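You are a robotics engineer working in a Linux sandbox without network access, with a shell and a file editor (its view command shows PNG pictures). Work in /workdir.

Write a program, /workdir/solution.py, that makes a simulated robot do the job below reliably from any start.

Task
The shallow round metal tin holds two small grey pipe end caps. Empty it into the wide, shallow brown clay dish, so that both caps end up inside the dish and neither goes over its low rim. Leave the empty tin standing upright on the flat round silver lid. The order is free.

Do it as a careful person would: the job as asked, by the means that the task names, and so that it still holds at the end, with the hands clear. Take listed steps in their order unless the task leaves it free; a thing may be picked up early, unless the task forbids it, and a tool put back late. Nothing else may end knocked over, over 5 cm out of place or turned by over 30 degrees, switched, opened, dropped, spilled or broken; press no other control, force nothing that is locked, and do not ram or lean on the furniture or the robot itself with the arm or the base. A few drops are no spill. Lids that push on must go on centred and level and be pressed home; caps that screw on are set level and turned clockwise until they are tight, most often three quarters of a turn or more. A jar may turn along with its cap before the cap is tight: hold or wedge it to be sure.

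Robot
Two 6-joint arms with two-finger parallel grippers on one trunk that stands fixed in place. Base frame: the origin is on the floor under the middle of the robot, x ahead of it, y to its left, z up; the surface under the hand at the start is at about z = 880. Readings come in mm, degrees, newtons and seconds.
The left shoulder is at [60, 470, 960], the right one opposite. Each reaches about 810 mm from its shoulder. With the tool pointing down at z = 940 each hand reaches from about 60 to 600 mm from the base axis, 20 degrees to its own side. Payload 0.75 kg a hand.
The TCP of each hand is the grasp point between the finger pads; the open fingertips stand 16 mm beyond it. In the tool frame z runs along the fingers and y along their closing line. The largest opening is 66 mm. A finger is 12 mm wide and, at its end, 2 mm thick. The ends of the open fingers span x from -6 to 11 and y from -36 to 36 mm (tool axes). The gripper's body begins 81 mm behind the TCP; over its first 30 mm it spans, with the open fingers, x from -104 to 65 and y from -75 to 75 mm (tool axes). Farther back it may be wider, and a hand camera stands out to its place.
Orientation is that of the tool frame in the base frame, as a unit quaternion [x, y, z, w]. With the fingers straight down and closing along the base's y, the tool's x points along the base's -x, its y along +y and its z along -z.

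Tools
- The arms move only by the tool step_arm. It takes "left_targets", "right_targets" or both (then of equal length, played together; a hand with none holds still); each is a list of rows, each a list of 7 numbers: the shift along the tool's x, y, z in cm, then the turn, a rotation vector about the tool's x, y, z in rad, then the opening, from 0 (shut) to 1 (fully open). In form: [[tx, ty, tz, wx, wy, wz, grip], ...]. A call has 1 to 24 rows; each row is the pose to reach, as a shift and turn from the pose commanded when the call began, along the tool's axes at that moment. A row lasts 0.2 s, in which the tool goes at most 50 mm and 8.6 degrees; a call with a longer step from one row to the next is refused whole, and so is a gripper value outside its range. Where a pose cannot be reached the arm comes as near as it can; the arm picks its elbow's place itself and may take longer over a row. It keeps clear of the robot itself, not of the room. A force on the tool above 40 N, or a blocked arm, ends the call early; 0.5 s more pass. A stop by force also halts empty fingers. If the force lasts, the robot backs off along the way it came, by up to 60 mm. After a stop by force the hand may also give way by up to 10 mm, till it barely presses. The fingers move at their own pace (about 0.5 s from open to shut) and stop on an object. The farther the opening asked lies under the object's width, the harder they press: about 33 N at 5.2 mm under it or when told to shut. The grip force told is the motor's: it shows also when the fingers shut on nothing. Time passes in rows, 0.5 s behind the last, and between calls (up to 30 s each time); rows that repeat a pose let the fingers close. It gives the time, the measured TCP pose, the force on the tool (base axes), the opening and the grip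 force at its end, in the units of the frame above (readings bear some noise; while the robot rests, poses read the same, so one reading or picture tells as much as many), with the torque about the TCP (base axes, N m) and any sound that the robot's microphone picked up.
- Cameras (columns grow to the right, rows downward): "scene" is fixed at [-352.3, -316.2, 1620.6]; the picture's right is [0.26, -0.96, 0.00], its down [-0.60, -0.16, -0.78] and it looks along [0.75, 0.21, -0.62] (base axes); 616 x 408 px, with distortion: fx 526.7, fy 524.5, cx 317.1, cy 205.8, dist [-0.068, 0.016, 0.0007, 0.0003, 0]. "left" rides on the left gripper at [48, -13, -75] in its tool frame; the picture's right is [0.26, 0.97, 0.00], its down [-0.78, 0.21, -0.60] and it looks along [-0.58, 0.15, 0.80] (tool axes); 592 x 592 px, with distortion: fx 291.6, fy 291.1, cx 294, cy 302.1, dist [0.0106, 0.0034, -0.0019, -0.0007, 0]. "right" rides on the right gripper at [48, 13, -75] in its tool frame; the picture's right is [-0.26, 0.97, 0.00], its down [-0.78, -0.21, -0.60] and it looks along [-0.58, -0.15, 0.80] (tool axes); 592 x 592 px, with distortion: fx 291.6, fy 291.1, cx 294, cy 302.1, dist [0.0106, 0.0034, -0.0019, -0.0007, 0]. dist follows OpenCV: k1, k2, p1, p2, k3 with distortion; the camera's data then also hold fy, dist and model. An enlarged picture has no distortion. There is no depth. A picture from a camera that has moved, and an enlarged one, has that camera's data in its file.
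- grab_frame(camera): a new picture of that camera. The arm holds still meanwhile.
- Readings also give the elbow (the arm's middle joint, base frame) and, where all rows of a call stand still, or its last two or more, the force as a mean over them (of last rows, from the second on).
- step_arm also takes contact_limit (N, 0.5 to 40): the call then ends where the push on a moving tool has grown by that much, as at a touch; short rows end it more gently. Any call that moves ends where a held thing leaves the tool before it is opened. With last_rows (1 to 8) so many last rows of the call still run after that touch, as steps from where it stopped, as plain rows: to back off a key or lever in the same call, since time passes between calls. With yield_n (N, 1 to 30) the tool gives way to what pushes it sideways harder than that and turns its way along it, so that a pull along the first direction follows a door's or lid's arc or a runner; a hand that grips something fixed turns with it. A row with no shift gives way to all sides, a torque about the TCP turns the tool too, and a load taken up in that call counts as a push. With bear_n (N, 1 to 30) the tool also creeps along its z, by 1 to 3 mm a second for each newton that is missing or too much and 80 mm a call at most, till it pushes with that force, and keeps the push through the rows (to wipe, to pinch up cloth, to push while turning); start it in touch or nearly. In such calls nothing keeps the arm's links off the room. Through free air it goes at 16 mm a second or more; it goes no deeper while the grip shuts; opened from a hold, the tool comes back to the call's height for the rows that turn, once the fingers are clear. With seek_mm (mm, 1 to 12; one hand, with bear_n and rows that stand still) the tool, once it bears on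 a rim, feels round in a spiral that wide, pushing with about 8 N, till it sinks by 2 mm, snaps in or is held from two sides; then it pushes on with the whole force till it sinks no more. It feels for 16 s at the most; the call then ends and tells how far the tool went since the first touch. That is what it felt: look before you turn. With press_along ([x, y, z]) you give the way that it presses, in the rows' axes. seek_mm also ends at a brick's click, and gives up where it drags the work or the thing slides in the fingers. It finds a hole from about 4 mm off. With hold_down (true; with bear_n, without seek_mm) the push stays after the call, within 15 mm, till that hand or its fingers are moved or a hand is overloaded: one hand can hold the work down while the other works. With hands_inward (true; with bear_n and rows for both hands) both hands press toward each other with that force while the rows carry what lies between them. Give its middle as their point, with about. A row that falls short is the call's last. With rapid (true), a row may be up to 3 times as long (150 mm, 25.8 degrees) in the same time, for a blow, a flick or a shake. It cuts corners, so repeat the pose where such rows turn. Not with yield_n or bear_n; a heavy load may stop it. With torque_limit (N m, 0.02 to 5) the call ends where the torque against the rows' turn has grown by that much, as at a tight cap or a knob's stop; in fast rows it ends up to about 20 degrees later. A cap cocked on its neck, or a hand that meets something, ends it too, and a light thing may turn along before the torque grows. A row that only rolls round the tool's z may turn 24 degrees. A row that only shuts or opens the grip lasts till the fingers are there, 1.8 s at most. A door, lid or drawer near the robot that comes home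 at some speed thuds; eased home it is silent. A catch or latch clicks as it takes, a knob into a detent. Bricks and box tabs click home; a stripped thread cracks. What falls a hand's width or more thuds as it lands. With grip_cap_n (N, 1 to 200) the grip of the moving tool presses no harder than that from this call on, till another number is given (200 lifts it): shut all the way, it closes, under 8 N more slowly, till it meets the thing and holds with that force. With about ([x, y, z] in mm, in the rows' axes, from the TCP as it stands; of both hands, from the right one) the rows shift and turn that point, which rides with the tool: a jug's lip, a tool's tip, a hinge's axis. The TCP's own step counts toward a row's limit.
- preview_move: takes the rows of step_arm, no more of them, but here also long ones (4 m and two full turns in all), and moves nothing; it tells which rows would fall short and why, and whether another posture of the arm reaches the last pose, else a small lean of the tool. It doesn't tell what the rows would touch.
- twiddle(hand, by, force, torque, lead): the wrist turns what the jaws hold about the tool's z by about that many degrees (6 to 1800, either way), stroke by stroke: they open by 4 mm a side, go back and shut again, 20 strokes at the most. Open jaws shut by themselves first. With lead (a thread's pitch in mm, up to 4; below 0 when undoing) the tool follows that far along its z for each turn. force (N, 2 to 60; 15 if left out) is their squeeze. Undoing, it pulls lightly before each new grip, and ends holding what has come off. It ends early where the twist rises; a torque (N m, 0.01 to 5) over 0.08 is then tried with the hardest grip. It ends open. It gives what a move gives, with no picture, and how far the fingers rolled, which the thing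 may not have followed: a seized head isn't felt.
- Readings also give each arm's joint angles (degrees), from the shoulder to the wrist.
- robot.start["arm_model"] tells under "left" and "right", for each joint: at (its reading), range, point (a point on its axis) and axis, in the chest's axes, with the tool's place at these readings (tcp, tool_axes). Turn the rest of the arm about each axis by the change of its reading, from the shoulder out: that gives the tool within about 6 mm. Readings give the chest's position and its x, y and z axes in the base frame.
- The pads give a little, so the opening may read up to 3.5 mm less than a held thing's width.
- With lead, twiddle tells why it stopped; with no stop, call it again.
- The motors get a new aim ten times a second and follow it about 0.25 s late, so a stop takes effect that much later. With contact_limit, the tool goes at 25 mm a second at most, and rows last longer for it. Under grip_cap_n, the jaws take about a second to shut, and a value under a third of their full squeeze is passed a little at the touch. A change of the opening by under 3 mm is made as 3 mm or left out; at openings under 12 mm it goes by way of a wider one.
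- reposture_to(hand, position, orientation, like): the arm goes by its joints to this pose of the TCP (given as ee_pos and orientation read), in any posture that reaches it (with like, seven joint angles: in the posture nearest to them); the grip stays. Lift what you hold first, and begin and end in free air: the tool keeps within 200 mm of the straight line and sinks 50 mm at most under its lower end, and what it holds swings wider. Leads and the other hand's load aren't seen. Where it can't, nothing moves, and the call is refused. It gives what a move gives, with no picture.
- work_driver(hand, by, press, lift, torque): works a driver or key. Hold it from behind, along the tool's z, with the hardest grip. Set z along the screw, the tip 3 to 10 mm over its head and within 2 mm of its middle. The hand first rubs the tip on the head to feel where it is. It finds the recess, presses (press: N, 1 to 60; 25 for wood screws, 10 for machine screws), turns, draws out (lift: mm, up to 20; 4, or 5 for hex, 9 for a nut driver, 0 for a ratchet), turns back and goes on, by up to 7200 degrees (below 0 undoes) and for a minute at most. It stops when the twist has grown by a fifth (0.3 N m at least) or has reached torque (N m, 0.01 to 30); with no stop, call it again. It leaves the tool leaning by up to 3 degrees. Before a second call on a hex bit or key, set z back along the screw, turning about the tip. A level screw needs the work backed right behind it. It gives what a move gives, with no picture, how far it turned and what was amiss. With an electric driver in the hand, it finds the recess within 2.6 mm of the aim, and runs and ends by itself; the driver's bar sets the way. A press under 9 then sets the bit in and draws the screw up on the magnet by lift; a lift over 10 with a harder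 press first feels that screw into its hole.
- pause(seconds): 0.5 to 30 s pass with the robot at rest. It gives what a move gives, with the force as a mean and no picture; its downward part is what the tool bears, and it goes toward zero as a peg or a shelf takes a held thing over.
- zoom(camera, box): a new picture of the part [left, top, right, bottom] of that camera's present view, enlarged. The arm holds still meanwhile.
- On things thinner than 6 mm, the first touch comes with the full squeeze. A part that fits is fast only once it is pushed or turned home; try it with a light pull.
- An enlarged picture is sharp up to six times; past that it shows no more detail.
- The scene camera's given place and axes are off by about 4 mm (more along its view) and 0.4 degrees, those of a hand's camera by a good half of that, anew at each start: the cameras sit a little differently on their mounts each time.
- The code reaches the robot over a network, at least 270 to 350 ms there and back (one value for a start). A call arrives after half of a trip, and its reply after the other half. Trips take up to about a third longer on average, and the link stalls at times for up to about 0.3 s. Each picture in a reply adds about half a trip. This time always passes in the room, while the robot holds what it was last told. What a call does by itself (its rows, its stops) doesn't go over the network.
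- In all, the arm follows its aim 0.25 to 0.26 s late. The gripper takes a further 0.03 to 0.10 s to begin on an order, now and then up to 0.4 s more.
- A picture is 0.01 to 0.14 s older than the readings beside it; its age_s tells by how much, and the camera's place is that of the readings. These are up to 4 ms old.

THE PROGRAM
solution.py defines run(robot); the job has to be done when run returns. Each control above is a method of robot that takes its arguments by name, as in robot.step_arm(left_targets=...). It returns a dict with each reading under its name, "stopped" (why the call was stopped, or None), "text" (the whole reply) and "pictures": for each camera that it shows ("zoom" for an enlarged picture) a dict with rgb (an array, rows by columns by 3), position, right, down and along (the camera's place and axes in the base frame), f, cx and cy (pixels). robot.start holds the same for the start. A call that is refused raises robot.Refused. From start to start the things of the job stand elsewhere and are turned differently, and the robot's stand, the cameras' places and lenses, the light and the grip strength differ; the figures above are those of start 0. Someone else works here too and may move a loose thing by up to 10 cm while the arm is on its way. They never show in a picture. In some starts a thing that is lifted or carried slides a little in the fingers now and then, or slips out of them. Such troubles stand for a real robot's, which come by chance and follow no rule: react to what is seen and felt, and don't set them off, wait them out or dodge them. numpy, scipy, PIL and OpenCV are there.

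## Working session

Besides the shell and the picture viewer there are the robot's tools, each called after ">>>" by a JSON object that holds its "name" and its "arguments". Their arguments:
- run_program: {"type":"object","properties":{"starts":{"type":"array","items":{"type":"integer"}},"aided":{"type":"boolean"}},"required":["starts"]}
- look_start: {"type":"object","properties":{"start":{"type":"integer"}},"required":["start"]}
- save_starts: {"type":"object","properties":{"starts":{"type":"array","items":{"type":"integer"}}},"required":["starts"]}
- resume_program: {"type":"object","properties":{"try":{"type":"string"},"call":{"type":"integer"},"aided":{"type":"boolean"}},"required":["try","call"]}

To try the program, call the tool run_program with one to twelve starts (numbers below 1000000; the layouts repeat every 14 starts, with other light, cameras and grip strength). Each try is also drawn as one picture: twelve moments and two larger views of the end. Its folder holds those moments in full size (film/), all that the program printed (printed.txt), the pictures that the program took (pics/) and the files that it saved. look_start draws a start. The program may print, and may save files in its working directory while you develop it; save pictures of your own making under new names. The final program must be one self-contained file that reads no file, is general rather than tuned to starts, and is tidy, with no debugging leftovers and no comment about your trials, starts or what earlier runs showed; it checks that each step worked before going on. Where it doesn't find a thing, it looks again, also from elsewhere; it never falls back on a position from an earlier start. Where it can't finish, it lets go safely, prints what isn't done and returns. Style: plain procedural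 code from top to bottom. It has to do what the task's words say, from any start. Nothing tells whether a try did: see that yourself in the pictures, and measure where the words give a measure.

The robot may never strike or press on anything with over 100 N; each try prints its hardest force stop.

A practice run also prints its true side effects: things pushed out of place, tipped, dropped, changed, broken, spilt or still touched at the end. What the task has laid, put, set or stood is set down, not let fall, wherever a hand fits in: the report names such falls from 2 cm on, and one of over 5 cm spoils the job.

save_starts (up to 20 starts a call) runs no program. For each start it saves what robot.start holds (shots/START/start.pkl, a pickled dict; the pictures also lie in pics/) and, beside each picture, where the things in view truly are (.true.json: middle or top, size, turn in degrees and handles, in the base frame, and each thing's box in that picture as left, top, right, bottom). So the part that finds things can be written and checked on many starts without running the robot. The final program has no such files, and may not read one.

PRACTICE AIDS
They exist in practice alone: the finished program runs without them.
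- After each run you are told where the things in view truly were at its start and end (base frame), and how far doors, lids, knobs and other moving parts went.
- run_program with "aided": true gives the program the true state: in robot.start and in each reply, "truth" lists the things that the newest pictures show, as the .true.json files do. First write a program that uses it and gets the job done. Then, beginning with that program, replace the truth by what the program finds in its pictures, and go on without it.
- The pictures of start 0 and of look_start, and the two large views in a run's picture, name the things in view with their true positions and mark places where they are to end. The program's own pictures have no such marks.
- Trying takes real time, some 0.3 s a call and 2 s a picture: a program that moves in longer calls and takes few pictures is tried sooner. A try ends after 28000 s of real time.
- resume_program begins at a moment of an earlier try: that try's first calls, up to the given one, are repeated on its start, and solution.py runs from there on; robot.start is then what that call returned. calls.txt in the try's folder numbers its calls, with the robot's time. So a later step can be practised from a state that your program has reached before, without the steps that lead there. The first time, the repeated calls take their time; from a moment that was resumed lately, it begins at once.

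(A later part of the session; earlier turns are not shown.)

>>> {"name": "run_program", "arguments": {"starts": [88,89,90,91,92,93,94,95,96,97,98,99], "aided": false}}

```text
start 88: the program ran to its end; ended at 125 s after 58 calls; force stops 0; side effects: none; picture: runs/037_start88/film.png
truly, at the start (base frame, mm): pipe end cap middle [460.0, -150.0, 893.0], turned -90.0 degrees; clay dish middle [460.0, -310.0, 898.0], turned -90.0 degrees; pipe end cap middle [460.0, -190.0, 893.0], turned -90.0 degrees; pad tin middle [460.0, -170.0, 895.0], turned -90.0 degrees; tin lid middle [447.0, -48.0, 882.0], turned -167.0 degrees; motor oil can middle [455.0, -515.0, 1047.0], turned -94.0 degrees; forty millimetre deck screw middle [366.0, -343.0, 883.0], turned -20.0 degrees; forty millimetre deck screw middle [318.0, -361.0, 883.0], turned -60.0 degrees; tap spout middle [632.0, 569.0, 976.0], turned to -40.0 degrees (shut -60.0, open 60.0); rusty nipple middle [559.0, -204.0, 894.0], turned -102.0 degrees; black hose middle [638.0, -346.0, 913.0]; sprinkler base middle [640.0, -393.0, 931.0], turned -90.0 degrees; coffee maker stop button middle [671.0, -230.0, 1112.0], slid to -0.0 (shut 0.0, open 4.0); tap lever middle [726.0, 472.0, 998.0], turned to -0.0 degrees (shut 0.0, open 30.0); forty millimetre deck screw middle [312.0, -85.0, 883.0], turned -72.0 degrees; brew button middle [673.0, -190.0, 1112.0], slid to -0.0 (shut 0.0, open 4.0)
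truly, at the end (base frame, mm): pipe end cap middle [422.0, -300.0, 893.0], turned -45.0 degrees; clay dish middle [460.0, -310.0, 898.0], turned -90.0 degrees; pipe end cap middle [409.0, -318.0, 895.0], turned 92.0 degrees; pad tin middle [445.0, -46.0, 899.0], turned 20.0 degrees; forty millimetre deck screw middle [312.0, -85.0, 883.0], turned -72.0 degrees; forty millimetre deck screw middle [355.0, -80.0, 883.0], turned -5.0 degrees; forty millimetre deck screw middle [366.0, -343.0, 883.0], turned -20.0 degrees; forty millimetre deck screw middle [318.0, -361.0, 883.0], turned -60.0 degrees; duct tape middle [336.0, -7.0, 905.0], turned -90.0 degrees; tap spout middle [632.0, 569.0, 976.0], turned to -40.0 degrees (shut -60.0, open 60.0); pole clamp middle [553.0, -55.0, 1059.0], turned -90.0 degrees; rusty nipple middle [559.0, -204.0, 894.0], turned -102.0 degrees; tap lever middle [726.0, 472.0, 998.0], turned to -0.0 degrees (shut 0.0, open 30.0); motor oil can middle [455.0, -515.0, 1047.0], turned -94.0 degrees; corroded flat bar middle [621.0, -190.0, 912.0], turned -102.0 degrees; old pipe middle [614.0, -188.0, 892.0], turned -89.0 degrees
truly, parts that move: tap spout turns from -60 (shut) to 60 (open) degrees: -40 at the start, -40 to -40 on the way, -40 at the end; coffee maker stop button slides from 0 (shut) to 4 (open) mm: -0 at the start, -0 to -0 on the way, -0 at the end; tap lever turns from 0 (shut) to 30 (open) degrees: -0 at the start, -0 to -0 on the way, -0 at the end; brew button slides from 0 (shut) to 4 (open) mm: -0 at the start, -0 to -0 on the way, -0 at the end

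start 89: the program ran to its end; ended at 134 s after 65 calls; force stops 0; side effects: none; picture: runs/037_start89/film.png
truly, at the start (base frame, mm): pipe end cap middle [460.0, -200.0, 893.0], turned -90.0 degrees; clay dish middle [460.0, -360.0, 898.0], turned -90.0 degrees; pipe end cap middle [460.0, -240.0, 893.0], turned -90.0 degrees; pad tin middle [460.0, -220.0, 895.0], turned -90.0 degrees; tin lid middle [439.0, -61.0, 882.0], turned 180.0 degrees; forty millimetre deck screw middle [318.0, -411.0, 883.0], turned -60.0 degrees; forty millimetre deck screw middle [366.0, -393.0, 883.0], turned -20.0 degrees; motor oil can middle [455.0, -565.0, 1047.0], turned -94.0 degrees; forty millimetre deck screw middle [312.0, -135.0, 883.0], turned -72.0 degrees; forty millimetre deck screw middle [355.0, -130.0, 883.0], turned -5.0 degrees; pole clamp middle [553.0, -105.0, 1059.0], turned -90.0 degrees; duct tape middle [336.0, -57.0, 905.0], turned -90.0 degrees; rusty nipple middle [559.0, -254.0, 894.0], turned -102.0 degrees; tap spout middle [632.0, 519.0, 976.0], turned to -40.0 degrees (shut -60.0, open 60.0); coffee maker stop button middle [671.0, -280.0, 1112.0], slid to -0.0 (shut 0.0, open 4.0); brew button middle [673.0, -240.0, 1112.0], slid to -0.0 (shut 0.0, open 4.0)
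truly, at the end (base frame, mm): pipe end cap middle [429.0, -351.0, 893.0], turned -86.0 degrees; clay dish middle [460.0, -360.0, 898.0], turned -90.0 degrees; pipe end cap middle [413.0, -381.0, 895.0], turned -62.0 degrees; pad tin middle [443.0, -64.0, 899.0], turned 20.0 degrees; forty millimetre deck screw middle [312.0, -135.0, 883.0], turned -72.0 degrees; forty millimetre deck screw middle [355.0, -130.0, 883.0], turned -5.0 degrees; forty millimetre deck screw middle [366.0, -393.0, 883.0], turned -20.0 degrees; forty millimetre deck screw middle [318.0, -411.0, 883.0], turned -60.0 degrees; duct tape middle [336.0, -57.0, 905.0], turned -90.0 degrees; pole clamp middle [553.0, -105.0, 1059.0], turned -90.0 degrees; rusty nipple middle [559.0, -254.0, 894.0], turned -102.0 degrees; motor oil can middle [455.0, -565.0, 1047.0], turned -94.0 degrees; corroded flat bar middle [621.0, -240.0, 912.0], turned -102.0 degrees; old pipe middle [614.0, -238.0, 892.0], turned -89.0 degrees; coffee maker stop button middle [671.0, -280.0, 1112.0], slid to -0.0 (shut 0.0, open 4.0); brew button middle [673.0, -240.0, 1112.0], slid to -0.0 (shut 0.0, open 4.0)
truly, parts that move: tap spout turns from -60 (shut) to 60 (open) degrees: -40 at the start, -40 to -40 on the way, -40 at the end; coffee maker stop button slides from 0 (shut) to 4 (open) mm: -0 at the start, -0 to -0 on the way, -0 at the end; brew button slides from 0 (shut) to 4 (open) mm: -0 at the start, -0 to -0 on the way, -0 at the end; coffee pad drawer slides from 0 (shut) to 95 (open) mm: 0 at the start, 0 to 0 on the way, 0 at the end

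start 90: the program ran to its end; ended at 130 s after 59 calls; force stops 0; side effects: none; picture: runs/037_start90/film.png
truly, at the start (base frame, mm): pipe end cap middle [339.0, -200.0, 893.0], turned -92.0 degrees; clay dish middle [410.0, -360.0, 898.0], turned -90.0 degrees; pipe end cap middle [337.0, -240.0, 893.0], turned -92.0 degrees; pad tin middle [338.0, -220.0, 895.0], turned -92.0 degrees; tin lid middle [375.0, -116.0, 882.0], turned -90.0 degrees; motor oil can middle [405.0, -565.0, 1047.0], turned -94.0 degrees; tap spout middle [582.0, 519.0, 976.0], turned to -40.0 degrees (shut -60.0, open 60.0); forty millimetre deck screw middle [316.0, -393.0, 883.0], turned -20.0 degrees; forty millimetre deck screw middle [268.0, -411.0, 883.0], turned -60.0 degrees; coffee maker stop button middle [621.0, -280.0, 1112.0], slid to -0.0 (shut 0.0, open 4.0); tap lever middle [676.0, 422.0, 998.0], turned to -0.0 degrees (shut 0.0, open 30.0); rusty nipple middle [509.0, -254.0, 894.0], turned -102.0 degrees; black hose middle [588.0, -396.0, 913.0]; sprinkler base middle [590.0, -443.0, 931.0], turned -90.0 degrees; pole clamp middle [503.0, -105.0, 1059.0], turned -90.0 degrees; corroded flat bar middle [571.0, -240.0, 912.0], turned -102.0 degrees
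truly, at the end (base frame, mm): pipe end cap middle [384.0, -383.0, 895.0], turned -15.0 degrees; clay dish middle [410.0, -360.0, 898.0], turned -90.0 degrees; pipe end cap middle [363.0, -378.0, 895.0], turned 24.0 degrees; pad tin middle [377.0, -118.0, 899.0], turned -14.0 degrees; forty millimetre deck screw middle [262.0, -135.0, 883.0], turned -72.0 degrees; forty millimetre deck screw middle [305.0, -130.0, 883.0], turned -5.0 degrees; tap spout middle [582.0, 519.0, 976.0], turned to -40.0 degrees (shut -60.0, open 60.0); forty millimetre deck screw middle [268.0, -411.0, 883.0], turned -60.0 degrees; pole clamp middle [503.0, -105.0, 1059.0], turned -90.0 degrees; duct tape middle [286.0, -57.0, 905.0], turned -90.0 degrees; rusty nipple middle [509.0, -254.0, 894.0], turned -102.0 degrees; tap lever middle [676.0, 422.0, 998.0], turned to -0.0 degrees (shut 0.0, open 30.0); corroded flat bar middle [571.0, -240.0, 912.0], turned -102.0 degrees; old pipe middle [564.0, -238.0, 892.0], turned -89.0 degrees; motor oil can middle [405.0, -565.0, 1047.0], turned -94.0 degrees; corroded pipe middle [591.0, -245.0, 891.0], turned -89.0 degrees
truly, parts that move: tap spout turns from -60 (shut) to 60 (open) degrees: -40 at the start, -40 to -40 on the way, -40 at the end; coffee maker stop button slides from 0 (shut) to 4 (open) mm: -0 at the start, -0 to -0 on the way, -0 at the end; tap lever turns from 0 (shut) to 30 (open) degrees: -0 at the start, -0 to -0 on the way, -0 at the end; brew button slides from 0 (shut) to 4 (open) mm: -0 at the start, -0 to -0 on the way, -0 at the end

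start 91: the program ran to its end; ended at 125 s after 61 calls; force stops 0; side effects: none; picture: runs/037_start91/film.png
truly, at the start (base frame, mm): pipe end cap middle [460.0, -150.0, 893.0], turned -90.0 degrees; clay dish middle [460.0, -310.0, 898.0], turned -90.0 degrees; pipe end cap middle [460.0, -190.0, 893.0], turned -90.0 degrees; pad tin middle [460.0, -170.0, 895.0], turned -90.0 degrees; tin lid middle [448.0, -40.0, 882.0], turned -91.0 degrees; forty millimetre deck screw middle [312.0, -85.0, 883.0], turned -72.0 degrees; forty millimetre deck screw middle [318.0, -361.0, 883.0], turned -60.0 degrees; forty millimetre deck screw middle [355.0, -80.0, 883.0], turned -5.0 degrees; forty millimetre deck screw middle [366.0, -343.0, 883.0], turned -20.0 degrees; duct tape middle [336.0, -7.0, 905.0], turned -90.0 degrees; pole clamp middle [553.0, -55.0, 1059.0], turned -90.0 degrees; motor oil can middle [455.0, -515.0, 1047.0], turned -94.0 degrees; rusty nipple middle [559.0, -204.0, 894.0], turned -102.0 degrees; tap spout middle [632.0, 569.0, 976.0], turned to -40.0 degrees (shut -60.0, open 60.0); coffee maker stop button middle [671.0, -230.0, 1112.0], slid to -0.0 (shut 0.0, open 4.0); brew button middle [673.0, -190.0, 1112.0], slid to -0.0 (shut 0.0, open 4.0)
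truly, at the end (base frame, mm): pipe end cap middle [426.0, -308.0, 893.0], turned -119.0 degrees; clay dish middle [460.0, -310.0, 898.0], turned -90.0 degrees; pipe end cap middle [437.0, -333.0, 893.0], turned -3.0 degrees; pad tin middle [446.0, -39.0, 899.0], turned 14.0 degrees; forty millimetre deck screw middle [312.0, -85.0, 883.0], turned -72.0 degrees; forty millimetre deck screw middle [366.0, -343.0, 883.0], turned -20.0 degrees; forty millimetre deck screw middle [318.0, -361.0, 883.0], turned -60.0 degrees; duct tape middle [336.0, -7.0, 905.0], turned -90.0 degrees; pole clamp middle [553.0, -55.0, 1059.0], turned -90.0 degrees; rusty nipple middle [559.0, -204.0, 894.0], turned -102.0 degrees; motor oil can middle [455.0, -515.0, 1047.0], turned -94.0 degrees; corroded flat bar middle [621.0, -190.0, 912.0], turned -102.0 degrees; old pipe middle [614.0, -188.0, 892.0], turned -89.0 degrees; brew button middle [673.0, -190.0, 1112.0], slid to -0.0 (shut 0.0, open 4.0); tap spout middle [632.0, 569.0, 976.0], turned to -40.0 degrees (shut -60.0, open 60.0); corroded pipe middle [641.0, -195.0, 891.0], turned -89.0 degrees
truly, parts that move: tap spout turns from -60 (shut) to 60 (open) degrees: -40 at the start, -40 to -40 on the way, -40 at the end; coffee maker stop button slides from 0 (shut) to 4 (open) mm: -0 at the start, -0 to -0 on the way, -0 at the end; brew button slides from 0 (shut) to 4 (open) mm: -0 at the start, -0 to -0 on the way, -0 at the end

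start 92: the program ran to its end; ended at 127 s after 64 calls; force stops 0; side effects: none; picture: runs/037_start92/film.png
truly, at the start (base frame, mm): pipe end cap middle [460.0, -150.0, 893.0], turned -90.0 degrees; clay dish middle [460.0, -310.0, 898.0], turned -90.0 degrees; pipe end cap middle [460.0, -190.0, 893.0], turned -90.0 degrees; pad tin middle [460.0, -170.0, 895.0], turned -90.0 degrees; tin lid middle [441.0, -9.0, 882.0], turned -179.0 degrees; duct tape middle [336.0, -7.0, 905.0], turned -90.0 degrees; forty millimetre deck screw middle [366.0, -343.0, 883.0], turned -20.0 degrees; forty millimetre deck screw middle [318.0, -361.0, 883.0], turned -60.0 degrees; forty millimetre deck screw middle [312.0, -85.0, 883.0], turned -72.0 degrees; forty millimetre deck screw middle [355.0, -80.0, 883.0], turned -5.0 degrees; pole clamp middle [553.0, -55.0, 1059.0], turned -90.0 degrees; motor oil can middle [455.0, -515.0, 1047.0], turned -94.0 degrees; drip emitter middle [496.0, 69.0, 890.0], turned -90.0 degrees; rusty nipple middle [559.0, -204.0, 894.0], turned -102.0 degrees; coffee maker stop button middle [671.0, -230.0, 1112.0], slid to -0.0 (shut 0.0, open 4.0); brew button middle [673.0, -190.0, 1112.0], slid to -0.0 (shut 0.0, open 4.0)
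truly, at the end (base frame, mm): pipe end cap middle [411.0, -322.0, 895.0], turned -79.0 degrees; clay dish middle [460.0, -310.0, 898.0], turned -90.0 degrees; pipe end cap middle [433.0, -317.0, 896.0], turned -122.0 degrees; pad tin middle [444.0, -9.0, 899.0], turned 21.0 degrees; tin lid middle [442.0, -8.0, 882.0], turned -180.0 degrees; forty millimetre deck screw middle [312.0, -85.0, 883.0], turned -72.0 degrees; forty millimetre deck screw middle [355.0, -80.0, 883.0], turned -5.0 degrees; forty millimetre deck screw middle [366.0, -343.0, 883.0], turned -20.0 degrees; forty millimetre deck screw middle [318.0, -361.0, 883.0], turned -60.0 degrees; duct tape middle [336.0, -7.0, 905.0], turned -90.0 degrees; pole clamp middle [553.0, -55.0, 1059.0], turned -90.0 degrees; rusty nipple middle [559.0, -204.0, 894.0], turned -102.0 degrees; motor oil can middle [455.0, -515.0, 1047.0], turned -94.0 degrees; corroded flat bar middle [621.0, -190.0, 912.0], turned -102.0 degrees; old pipe middle [614.0, -188.0, 892.0], turned -89.0 degrees; coffee maker stop button middle [671.0, -230.0, 1112.0], slid to -0.0 (shut 0.0, open 4.0)
truly, parts that move: coffee maker stop button slides from 0 (shut) to 4 (open) mm: -0 at the start, -0 to -0 on the way, -0 at the end; brew button slides from 0 (shut) to 4 (open) mm: -0 at the start, -0 to -0 on the way, -0 at the end

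start 93: the program ran to its end; ended at 129 s after 62 calls; force stops 0; side effects: none; picture: runs/037_start93/film.png
truly, at the start (base frame, mm): pipe end cap middle [482.0, -142.0, 893.0], turned -79.0 degrees; clay dish middle [510.0, -310.0, 898.0], turned -90.0 degrees; pipe end cap middle [490.0, -182.0, 893.0], turned -79.0 degrees; pad tin middle [486.0, -162.0, 895.0], turned -79.0 degrees; tin lid middle [494.0, -37.0, 882.0], turned 172.0 degrees; forty millimetre deck screw middle [368.0, -361.0, 883.0], turned -60.0 degrees; forty millimetre deck screw middle [416.0, -343.0, 883.0], turned -20.0 degrees; motor oil can middle [505.0, -515.0, 1047.0], turned -94.0 degrees; forty millimetre deck screw middle [362.0, -85.0, 883.0], turned -72.0 degrees; forty millimetre deck screw middle [405.0, -80.0, 883.0], turned -5.0 degrees; duct tape middle [386.0, -7.0, 905.0], turned -90.0 degrees; pole clamp middle [603.0, -55.0, 1059.0], turned -90.0 degrees; rusty nipple middle [609.0, -204.0, 894.0], turned -102.0 degrees; coffee maker stop button middle [721.0, -230.0, 1112.0], slid to -0.0 (shut 0.0, open 4.0); brew button middle [723.0, -190.0, 1112.0], slid to -0.0 (shut 0.0, open 4.0); tap spout middle [682.0, 569.0, 976.0], turned to -40.0 degrees (shut -60.0, open 60.0)
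truly, at the end (base frame, mm): pipe end cap middle [469.0, -340.0, 895.0], turned 33.0 degrees; clay dish middle [510.0, -310.0, 898.0], turned -90.0 degrees; pipe end cap middle [474.0, -302.0, 893.0], turned 71.0 degrees; pad tin middle [495.0, -33.0, 899.0], turned -16.0 degrees; forty millimetre deck screw middle [368.0, -361.0, 883.0], turned -60.0 degrees; forty millimetre deck screw middle [405.0, -80.0, 883.0], turned -5.0 degrees; forty millimetre deck screw middle [416.0, -343.0, 883.0], turned -20.0 degrees; duct tape middle [386.0, -7.0, 905.0], turned -90.0 degrees; pole clamp middle [603.0, -55.0, 1059.0], turned -90.0 degrees; rusty nipple middle [609.0, -204.0, 894.0], turned -102.0 degrees; motor oil can middle [505.0, -515.0, 1047.0], turned -94.0 degrees; corroded flat bar middle [671.0, -190.0, 912.0], turned -102.0 degrees; old pipe middle [664.0, -188.0, 892.0], turned -89.0 degrees; drip emitter middle [546.0, 69.0, 890.0], turned -90.0 degrees; coffee maker stop button middle [721.0, -230.0, 1112.0], slid to -0.0 (shut 0.0, open 4.0); brew button middle [723.0, -190.0, 1112.0], slid to -0.0 (shut 0.0, open 4.0)
truly, parts that move: coffee maker stop button slides from 0 (shut) to 4 (open) mm: -0 at the start, -0 to -0 on the way, -0 at the end; brew button slides from 0 (shut) to 4 (open) mm: -0 at the start, -0 to -0 on the way, -0 at the end; tap spout turns from -60 (shut) to 60 (open) degrees: -40 at the start, -40 to -40 on the way, -40 at the end

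start 94: the program ran to its end; ended at 139 s after 68 calls; force stops 0; side effects: none; picture: runs/037_start94/film.png
truly, at the start (base frame, mm): pipe end cap middle [460.0, -150.0, 893.0], turned -90.0 degrees; clay dish middle [460.0, -310.0, 898.0], turned -90.0 degrees; pipe end cap middle [460.0, -190.0, 893.0], turned -90.0 degrees; pad tin middle [460.0, -170.0, 895.0], turned -90.0 degrees; tin lid middle [452.0, -45.0, 882.0], turned -179.0 degrees; forty millimetre deck screw middle [312.0, -85.0, 883.0], turned -72.0 degrees; forty millimetre deck screw middle [318.0, -361.0, 883.0], turned -60.0 degrees; forty millimetre deck screw middle [366.0, -343.0, 883.0], turned -20.0 degrees; tap spout middle [632.0, 569.0, 976.0], turned to -40.0 degrees (shut -60.0, open 60.0); forty millimetre deck screw middle [355.0, -80.0, 883.0], turned -5.0 degrees; duct tape middle [336.0, -7.0, 905.0], turned -90.0 degrees; pole clamp middle [553.0, -55.0, 1059.0], turned -90.0 degrees; tap lever middle [726.0, 472.0, 998.0], turned to -0.0 degrees (shut 0.0, open 30.0); motor oil can middle [455.0, -515.0, 1047.0], turned -94.0 degrees; rusty nipple middle [559.0, -204.0, 894.0], turned -102.0 degrees; coffee maker stop button middle [671.0, -230.0, 1112.0], slid to -0.0 (shut 0.0, open 4.0)
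truly, at the end (base frame, mm): pipe end cap middle [409.0, -294.0, 893.0], turned -31.0 degrees; clay dish middle [460.0, -310.0, 898.0], turned -90.0 degrees; pipe end cap middle [418.0, -327.0, 893.0], turned 30.0 degrees; pad tin middle [454.0, -41.0, 899.0], turned 11.0 degrees; forty millimetre deck screw middle [312.0, -85.0, 883.0], turned -72.0 degrees; forty millimetre deck screw middle [355.0, -80.0, 883.0], turned -5.0 degrees; forty millimetre deck screw middle [366.0, -343.0, 883.0], turned -20.0 degrees; forty millimetre deck screw middle [318.0, -361.0, 883.0], turned -60.0 degrees; duct tape middle [336.0, -7.0, 905.0], turned -90.0 degrees; tap spout middle [632.0, 569.0, 976.0], turned to -40.0 degrees (shut -60.0, open 60.0); pole clamp middle [553.0, -55.0, 1059.0], turned -90.0 degrees; rusty nipple middle [559.0, -204.0, 894.0], turned -102.0 degrees; tap lever middle [726.0, 472.0, 998.0], turned to -0.0 degrees (shut 0.0, open 30.0); motor oil can middle [455.0, -515.0, 1047.0], turned -94.0 degrees; corroded flat bar middle [621.0, -190.0, 912.0], turned -102.0 degrees; old pipe middle [614.0, -188.0, 892.0], turned -89.0 degrees
truly, parts that move: tap spout turns from -60 (shut) to 60 (open) degrees: -40 at the start, -40 to -40 on the way, -40 at the end; tap lever turns from 0 (shut) to 30 (open) degrees: -0 at the start, -0 to -0 on the way, -0 at the end; coffee maker stop button slides from 0 (shut) to 4 (open) mm: -0 at the start, -0 to -0 on the way, -0 at the end; brew button slides from 0 (shut) to 4 (open) mm: -0 at the start, -0 to -0 on the way, -0 at the end

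start 95: the program ran to its end; ended at 129 s after 62 calls; force stops 0; side effects: none; picture: runs/037_start95/film.png
truly, at the start (base frame, mm): pipe end cap middle [460.0, -200.0, 893.0], turned -90.0 degrees; clay dish middle [460.0, -360.0, 898.0], turned -90.0 degrees; pipe end cap middle [460.0, -240.0, 893.0], turned -90.0 degrees; pad tin middle [460.0, -220.0, 895.0], turned -90.0 degrees; tin lid middle [448.0, -68.0, 882.0], turned -93.0 degrees; forty millimetre deck screw middle [318.0, -411.0, 883.0], turned -60.0 degrees; forty millimetre deck screw middle [366.0, -393.0, 883.0], turned -20.0 degrees; forty millimetre deck screw middle [312.0, -135.0, 883.0], turned -72.0 degrees; forty millimetre deck screw middle [355.0, -130.0, 883.0], turned -5.0 degrees; pole clamp middle [553.0, -105.0, 1059.0], turned -90.0 degrees; motor oil can middle [455.0, -565.0, 1047.0], turned -94.0 degrees; duct tape middle [336.0, -57.0, 905.0], turned -90.0 degrees; coffee maker stop button middle [671.0, -280.0, 1112.0], slid to -0.0 (shut 0.0, open 4.0); tap spout middle [632.0, 519.0, 976.0], turned to -40.0 degrees (shut -60.0, open 60.0); brew button middle [673.0, -240.0, 1112.0], slid to -0.0 (shut 0.0, open 4.0); rusty nipple middle [559.0, -254.0, 894.0], turned -102.0 degrees
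truly, at the end (base frame, mm): pipe end cap middle [412.0, -361.0, 893.0], turned 21.0 degrees; clay dish middle [460.0, -360.0, 898.0], turned -90.0 degrees; pipe end cap middle [459.0, -364.0, 895.0], turned 48.0 degrees; pad tin middle [451.0, -67.0, 899.0], turned 18.0 degrees; forty millimetre deck screw middle [312.0, -135.0, 883.0], turned -72.0 degrees; forty millimetre deck screw middle [355.0, -130.0, 883.0], turned -5.0 degrees; forty millimetre deck screw middle [366.0, -393.0, 883.0], turned -20.0 degrees; forty millimetre deck screw middle [318.0, -411.0, 883.0], turned -60.0 degrees; duct tape middle [336.0, -57.0, 905.0], turned -90.0 degrees; pole clamp middle [553.0, -105.0, 1059.0], turned -90.0 degrees; rusty nipple middle [559.0, -254.0, 894.0], turned -102.0 degrees; motor oil can middle [455.0, -565.0, 1047.0], turned -94.0 degrees; corroded flat bar middle [621.0, -240.0, 912.0], turned -102.0 degrees; old pipe middle [614.0, -238.0, 892.0], turned -89.0 degrees; coffee maker stop button middle [671.0, -280.0, 1112.0], slid to -0.0 (shut 0.0, open 4.0); tap spout middle [632.0, 519.0, 976.0], turned to -40.0 degrees (shut -60.0, open 60.0)
truly, parts that move: coffee maker stop button slides from 0 (shut) to 4 (open) mm: -0 at the start, -0 to -0 on the way, -0 at the end; tap spout turns from -60 (shut) to 60 (open) degrees: -40 at the start, -40 to -40 on the way, -40 at the end; brew button slides from 0 (shut) to 4 (open) mm: -0 at the start, -0 to -0 on the way, -0 at the end; coffee pad drawer slides from 0 (shut) to 95 (open) mm: 0 at the start, 0 to 0 on the way, 0 at the end

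start 96: the program ran to its end; ended at 131 s after 62 calls; force stops 0; side effects: none; picture: runs/037_start96/film.png
truly, at the start (base frame, mm): pipe end cap middle [460.0, -150.0, 893.0], turned -90.0 degrees; clay dish middle [460.0, -310.0, 898.0], turned -90.0 degrees; pipe end cap middle [460.0, -190.0, 893.0], turned -90.0 degrees; pad tin middle [460.0, -170.0, 895.0], turned -90.0 degrees; tin lid middle [440.0, -37.0, 882.0], turned 86.0 degrees; duct tape middle [336.0, -7.0, 905.0], turned -90.0 degrees; forty millimetre deck screw middle [366.0, -343.0, 883.0], turned -20.0 degrees; forty millimetre deck screw middle [318.0, -361.0, 883.0], turned -60.0 degrees; forty millimetre deck screw middle [312.0, -85.0, 883.0], turned -72.0 degrees; motor oil can middle [455.0, -515.0, 1047.0], turned -94.0 degrees; forty millimetre deck screw middle [355.0, -80.0, 883.0], turned -5.0 degrees; pole clamp middle [553.0, -55.0, 1059.0], turned -90.0 degrees; drip emitter middle [496.0, 69.0, 890.0], turned -90.0 degrees; rusty nipple middle [559.0, -204.0, 894.0], turned -102.0 degrees; coffee maker stop button middle [671.0, -230.0, 1112.0], slid to -0.0 (shut 0.0, open 4.0); brew button middle [673.0, -190.0, 1112.0], slid to -0.0 (shut 0.0, open 4.0)
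truly, at the end (base frame, mm): pipe end cap middle [411.0, -324.0, 895.0], turned 65.0 degrees; clay dish middle [460.0, -310.0, 898.0], turned -90.0 degrees; pipe end cap middle [421.0, -303.0, 893.0], turned 28.0 degrees; pad tin middle [439.0, -39.0, 899.0], turned 21.0 degrees; tin lid middle [440.0, -37.0, 882.0], turned 86.0 degrees; forty millimetre deck screw middle [312.0, -85.0, 883.0], turned -72.0 degrees; forty millimetre deck screw middle [355.0, -80.0, 883.0], turned -5.0 degrees; forty millimetre deck screw middle [366.0, -343.0, 883.0], turned -20.0 degrees; forty millimetre deck screw middle [318.0, -361.0, 883.0], turned -60.0 degrees; duct tape middle [336.0, -7.0, 905.0], turned -90.0 degrees; pole clamp middle [553.0, -55.0, 1059.0], turned -90.0 degrees; rusty nipple middle [559.0, -204.0, 894.0], turned -102.0 degrees; motor oil can middle [455.0, -515.0, 1047.0], turned -94.0 degrees; corroded flat bar middle [621.0, -190.0, 912.0], turned -102.0 degrees; old pipe middle [614.0, -188.0, 892.0], turned -89.0 degrees; coffee maker stop button middle [671.0, -230.0, 1112.0], slid to -0.0 (shut 0.0, open 4.0)
truly, parts that move: coffee maker stop button slides from 0 (shut) to 4 (open) mm: -0 at the start, -0 to -0 on the way, -0 at the end; brew button slides from 0 (shut) to 4 (open) mm: -0 at the start, -0 to -0 on the way, -0 at the end; coffee pad drawer slides from 0 (shut) to 95 (open) mm: 0 at the start, 0 to 0 on the way, 0 at the end

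start 97: the program ran to its end; ended at 124 s after 60 calls; force stops 0; side effects: none; picture: runs/037_start97/film.png
truly, at the start (base frame, mm): pipe end cap middle [460.0, -150.0, 893.0], turned -90.0 degrees; clay dish middle [460.0, -310.0, 898.0], turned -90.0 degrees; pipe end cap middle [460.0, -190.0, 893.0], turned -90.0 degrees; pad tin middle [460.0, -170.0, 895.0], turned -90.0 degrees; tin lid middle [441.0, -42.0, 882.0], turned 87.0 degrees; motor oil can middle [458.0, -513.0, 1047.0], turned -96.0 degrees; forty millimetre deck screw middle [366.0, -343.0, 883.0], turned -20.0 degrees; forty millimetre deck screw middle [318.0, -361.0, 883.0], turned -60.0 degrees; tap spout middle [632.0, 569.0, 976.0], turned to -40.0 degrees (shut -60.0, open 60.0); sprinkler base middle [640.0, -393.0, 931.0], turned -90.0 degrees; black hose middle [638.0, -345.0, 913.0]; rusty nipple middle [559.0, -204.0, 894.0], turned -102.0 degrees; tap lever middle [726.0, 472.0, 998.0], turned to -0.0 degrees (shut 0.0, open 30.0); coffee maker stop button middle [671.0, -230.0, 1112.0], slid to -0.0 (shut 0.0, open 4.0); brew button middle [673.0, -190.0, 1112.0], slid to -0.0 (shut 0.0, open 4.0); forty millimetre deck screw middle [312.0, -85.0, 883.0], turned -72.0 degrees
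truly, at the end (base frame, mm): pipe end cap middle [420.0, -306.0, 893.0], turned -59.0 degrees; clay dish middle [460.0, -310.0, 898.0], turned -90.0 degrees; pipe end cap middle [427.0, -351.0, 895.0], turned -140.0 degrees; pad tin middle [442.0, -40.0, 899.0], turned 22.0 degrees; forty millimetre deck screw middle [312.0, -85.0, 883.0], turned -72.0 degrees; forty millimetre deck screw middle [355.0, -80.0, 883.0], turned -5.0 degrees; forty millimetre deck screw middle [366.0, -343.0, 883.0], turned -20.0 degrees; forty millimetre deck screw middle [318.0, -361.0, 883.0], turned -60.0 degrees; duct tape middle [336.0, -7.0, 905.0], turned -90.0 degrees; tap spout middle [632.0, 569.0, 976.0], turned to -40.0 degrees (shut -60.0, open 60.0); pole clamp middle [553.0, -55.0, 1059.0], turned -90.0 degrees; rusty nipple middle [559.0, -204.0, 894.0], turned -102.0 degrees; tap lever middle [726.0, 472.0, 998.0], turned to -0.0 degrees (shut 0.0, open 30.0); motor oil can middle [458.0, -513.0, 1047.0], turned -96.0 degrees; corroded flat bar middle [621.0, -190.0, 912.0], turned -102.0 degrees; old pipe middle [614.0, -188.0, 892.0], turned -89.0 degrees
truly, parts that move: tap spout turns from -60 (shut) to 60 (open) degrees: -40 at the start, -40 to -40 on the way, -40 at the end; tap lever turns from 0 (shut) to 30 (open) degrees: -0 at the start, -0 to -0 on the way, -0 at the end; coffee maker stop button slides from 0 (shut) to 4 (open) mm: -0 at the start, -0 to -0 on the way, -0 at the end; brew button slides from 0 (shut) to 4 (open) mm: -0 at the start, -0 to -0 on the way, -0 at the end

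start 98: the program ran to its end; ended at 128 s after 62 calls; force stops 0; side effects: none; picture: runs/037_start98/film.png
truly, at the start (base frame, mm): pipe end cap middle [367.0, -139.0, 893.0], turned -95.0 degrees; clay dish middle [410.0, -310.0, 898.0], turned -90.0 degrees; pipe end cap middle [363.0, -179.0, 893.0], turned -95.0 degrees; pad tin middle [365.0, -159.0, 895.0], turned -95.0 degrees; tin lid middle [375.0, -66.0, 882.0], turned -90.0 degrees; motor oil can middle [405.0, -515.0, 1047.0], turned -94.0 degrees; forty millimetre deck screw middle [268.0, -361.0, 883.0], turned -60.0 degrees; forty millimetre deck screw middle [316.0, -343.0, 883.0], turned -20.0 degrees; tap spout middle [582.0, 569.0, 976.0], turned to -40.0 degrees (shut -60.0, open 60.0); coffee maker stop button middle [621.0, -230.0, 1112.0], slid to -0.0 (shut 0.0, open 4.0); brew button middle [623.0, -190.0, 1112.0], slid to -0.0 (shut 0.0, open 4.0); tap lever middle [676.0, 472.0, 998.0], turned to -0.0 degrees (shut 0.0, open 30.0); pole clamp middle [503.0, -55.0, 1059.0], turned -90.0 degrees; rusty nipple middle [509.0, -204.0, 894.0], turned -102.0 degrees; baking paper box middle [656.0, -176.0, 1237.0], turned -84.0 degrees; sprinkler base middle [590.0, -393.0, 931.0], turned -90.0 degrees
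truly, at the end (base frame, mm): pipe end cap middle [383.0, -320.0, 893.0], turned 30.0 degrees; clay dish middle [410.0, -310.0, 898.0], turned -90.0 degrees; pipe end cap middle [365.0, -307.0, 893.0], turned 51.0 degrees; pad tin middle [376.0, -67.0, 899.0], turned -19.0 degrees; forty millimetre deck screw middle [262.0, -85.0, 883.0], turned -72.0 degrees; forty millimetre deck screw middle [305.0, -80.0, 883.0], turned -5.0 degrees; forty millimetre deck screw middle [316.0, -343.0, 883.0], turned -20.0 degrees; pole clamp middle [503.0, -55.0, 1059.0], turned -90.0 degrees; duct tape middle [286.0, -7.0, 905.0], turned -90.0 degrees; rusty nipple middle [509.0, -204.0, 894.0], turned -102.0 degrees; corroded flat bar middle [571.0, -190.0, 912.0], turned -102.0 degrees; coffee maker stop button middle [621.0, -230.0, 1112.0], slid to -0.0 (shut 0.0, open 4.0); brew button middle [623.0, -190.0, 1112.0], slid to -0.0 (shut 0.0, open 4.0); old pipe middle [564.0, -188.0, 892.0], turned -89.0 degrees; motor oil can middle [405.0, -515.0, 1047.0], turned -94.0 degrees; tap spout middle [582.0, 569.0, 976.0], turned to -40.0 degrees (shut -60.0, open 60.0)
truly, parts that move: tap spout turns from -60 (shut) to 60 (open) degrees: -40 at the start, -40 to -40 on the way, -40 at the end; coffee maker stop button slides from 0 (shut) to 4 (open) mm: -0 at the start, -0 to -0 on the way, -0 at the end; brew button slides from 0 (shut) to 4 (open) mm: -0 at the start, -0 to -0 on the way, -0 at the end; tap lever turns from 0 (shut) to 30 (open) degrees: -0 at the start, -0 to -0 on the way, -0 at the end

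start 99: the program ran to its end; ended at 198 s after 97 calls; force stops 0; side effects: none; picture: runs/037_start99/film.png
truly, at the start (base frame, mm): pipe end cap middle [560.0, -150.0, 893.0], turned -90.0 degrees; clay dish middle [560.0, -310.0, 898.0], turned -90.0 degrees; pipe end cap middle [560.0, -190.0, 893.0], turned -90.0 degrees; pad tin middle [560.0, -170.0, 895.0], turned -90.0 degrees; tin lid middle [544.0, -63.0, 882.0], turned -1.0 degrees; duct tape middle [436.0, -7.0, 905.0], turned -90.0 degrees; forty millimetre deck screw middle [412.0, -85.0, 883.0], turned -72.0 degrees; forty millimetre deck screw middle [455.0, -80.0, 883.0], turned -5.0 degrees; forty millimetre deck screw middle [418.0, -361.0, 883.0], turned -60.0 degrees; forty millimetre deck screw middle [466.0, -343.0, 883.0], turned -20.0 degrees; drip emitter middle [596.0, 69.0, 890.0], turned -90.0 degrees; pole clamp middle [653.0, -55.0, 1059.0], turned -90.0 degrees; motor oil can middle [555.0, -515.0, 1047.0], turned -94.0 degrees
truly, at the end (base frame, mm): clay dish middle [560.0, -310.0, 898.0], turned -90.0 degrees; pipe end cap middle [589.0, -338.0, 895.0], turned -8.0 degrees; pad tin middle [546.0, -62.0, 899.0], turned 17.0 degrees; tin lid middle [544.0, -63.0, 882.0], turned -1.0 degrees; forty millimetre deck screw middle [412.0, -85.0, 883.0], turned -72.0 degrees; forty millimetre deck screw middle [418.0, -361.0, 883.0], turned -60.0 degrees; forty millimetre deck screw middle [455.0, -80.0, 883.0], turned -5.0 degrees; forty millimetre deck screw middle [466.0, -343.0, 883.0], turned -20.0 degrees; duct tape middle [436.0, -7.0, 905.0], turned -90.0 degrees; pole clamp middle [653.0, -55.0, 1059.0], turned -90.0 degrees; motor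 oil can middle [555.0, -515.0, 1047.0], turned -94.0 degrees; rusty nipple middle [659.0, -204.0, 894.0], turned -102.0 degrees
truly, parts that move: brew button slides from 0 (shut) to 4 (open) mm: -0 at the start, -0 to -0 on the way, -0 at the end; coffee maker stop button slides from 0 (shut) to 4 (open) mm: -0 at the start, -0 to -0 on the way, -0 at the end
Setback: there is no way to reach it
Setback: there is no way to reach it
```

View /workdir/runs/037_start99/film.png

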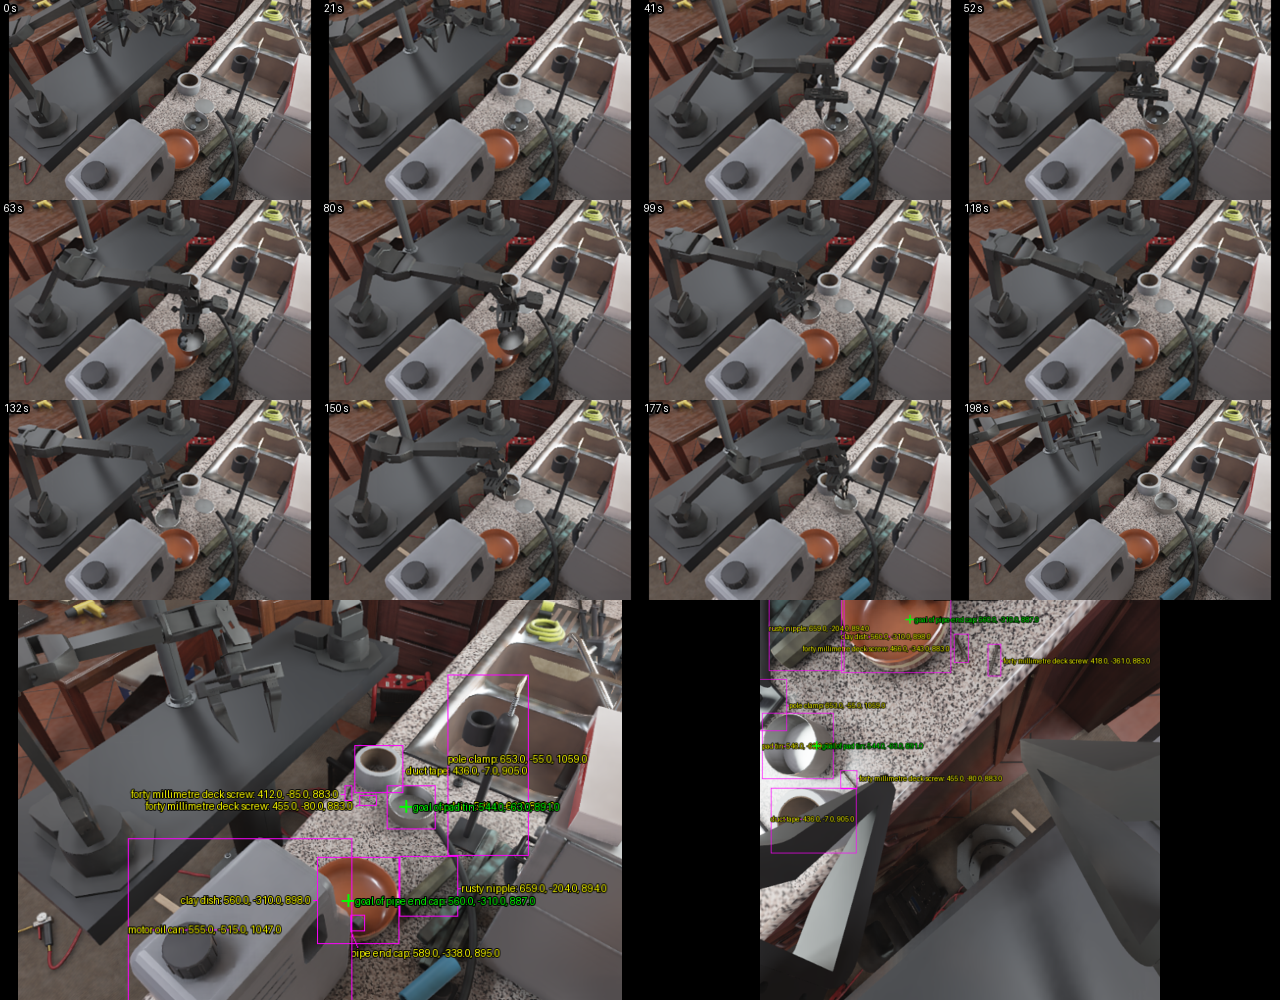

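```bash
cd /workdir; ls runs/037_start99/pics | grep png | tr '\n' ' '; echo; cat runs/037_start99/calls.txt | tr '\n' ';' | sed 's/ s step_arm/s/g; s/ s grab_frame/ G/g; s/ s zoom/ Z/g'; cat dev/v5.py
```

```text
000_left.png 000_right.png 000_scene.png 002_zoom.png 003_zoom.png 004_zoom.png 006_zoom.png 007_zoom.png 008_zoom.png 009_zoom.png 010_zoom.png 013_right.png 017_right.png 020_right.png 026_right.png 034_right.png 035_zoom.png 039_right.png 040_zoom.png 050_right.png 051_zoom.png 058_right.png 059_zoom.png 076_right.png 077_zoom.png 080_right.png 081_zoom.png 084_right.png 086_right.png 094_right.png 095_zoom.png 098_right.png 099_zoom.png 115_right.png 116_zoom.png 119_right.png 120_zoom.png 122_right.png 
1 2.9s;2 3.5 Z;3 4.6 Z;4 5.5 Z;5 6.6 Z;6 7.5 Z;7 8.4 Z;8 9.3 Z;9 10.3 Z;10 20.8s;11 21.1 G;12 28.4s;13 29.4s;14 29.7 G;15 35.4s;16 35.7 G;17 38.6s;18 39.9s;19 41.1s;20 42.3s;21 42.6 G;22 45.8s;23 47.0s;24 48.2s;25 50.4s;26 52.5s;27 52.8 G;28 54.1 Z;29 58.0s;30 61.9s;31 62.2 G;32 63.4 Z;33 68.5s;34 72.4s;35 74.2 s pause;36 78.5s;37 80.0s;38 80.3 G;39 81.4 Z;40 88.3s;41 92.8s;42 98.7s;43 100.4s;44 100.7 G;45 101.9 Z;46 105.0s;47 106.2s;48 107.5s;49 108.7s;50 109.9s;51 111.1s;52 112.4s;53 113.6s;54 114.8s;55 116.0s;56 117.8s;57 120.7s;58 122.9s;59 123.2 G;60 124.5 Z;61 130.1s;62 130.5 G;63 131.9 Z;64 134.8s;65 135.2 G;66 138.5s;67 138.8 G;68 141.8s;69 143.0s;70 145.4s;71 147.4s;72 150.2s;73 150.6 G;74 151.6 Z;75 155.1s;76 156.7s;77 157.0 G;78 158.6 Z;79 162.4s;80 163.7s;81 164.9s;82 166.1s;83 167.3s;84 168.6s;85 169.8s;86 171.0s;87 172.2s;88 174.1s;89 176.7s;90 179.2s;91 179.5 G;92 181.8 Z;93 191.3s;94 191.6 G;95 193.3 Z;96 196.9s;97 197.2 G;import sys, cv2, numpy as np
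scale, cols = float(sys.argv[1]), int(sys.argv[2]); ims = []
for a in sys.argv[3:]:
    run, ids = a.split(':')
    for i in ids.split(','):
        import glob
        f = glob.glob(f'/workdir/runs/{run}/pics/{int(i):03d}_*.png')[0]
        im = cv2.imread(f); im = cv2.resize(im, None, fx=scale, fy=scale, interpolation=cv2.INTER_AREA); cv2.putText(im, f'{run[-2:]}:{i}', (3, 14), 0, 0.5, (0, 255, 255), 1); ims.append(im)
h = max(i.shape[0] for i in ims); w = max(i.shape[1] for i in ims)
W = np.zeros((h * ((len(ims) + cols - 1) // cols), w * cols, 3), np.uint8)
for k, i in enumerate(ims): W[(k // cols) * h:(k // cols) * h + i.shape[0], (k % cols) * w:(k % cols) * w + i.shape[1]] = i
cv2.imwrite('/tmp/v.png', W)
```

```bash
cd /workdir && python3 dev/v5.py 0.75 3 037_start99:80,119,122
```

```text
(no output)
```

View /tmp/v.png

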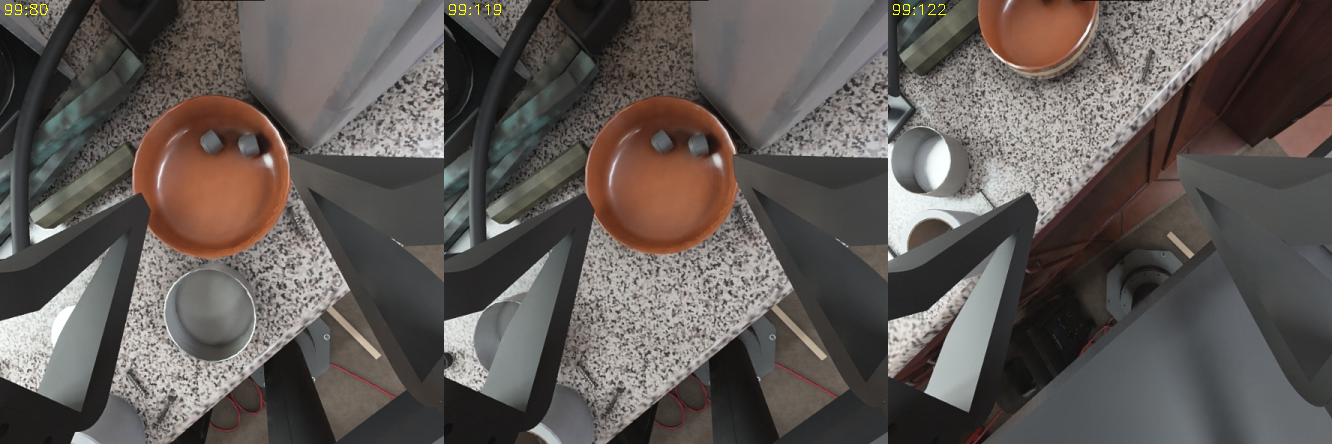

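```bash
cd /workdir; cmp solution.py dev/main_037.py
```

```text
(no output)
```

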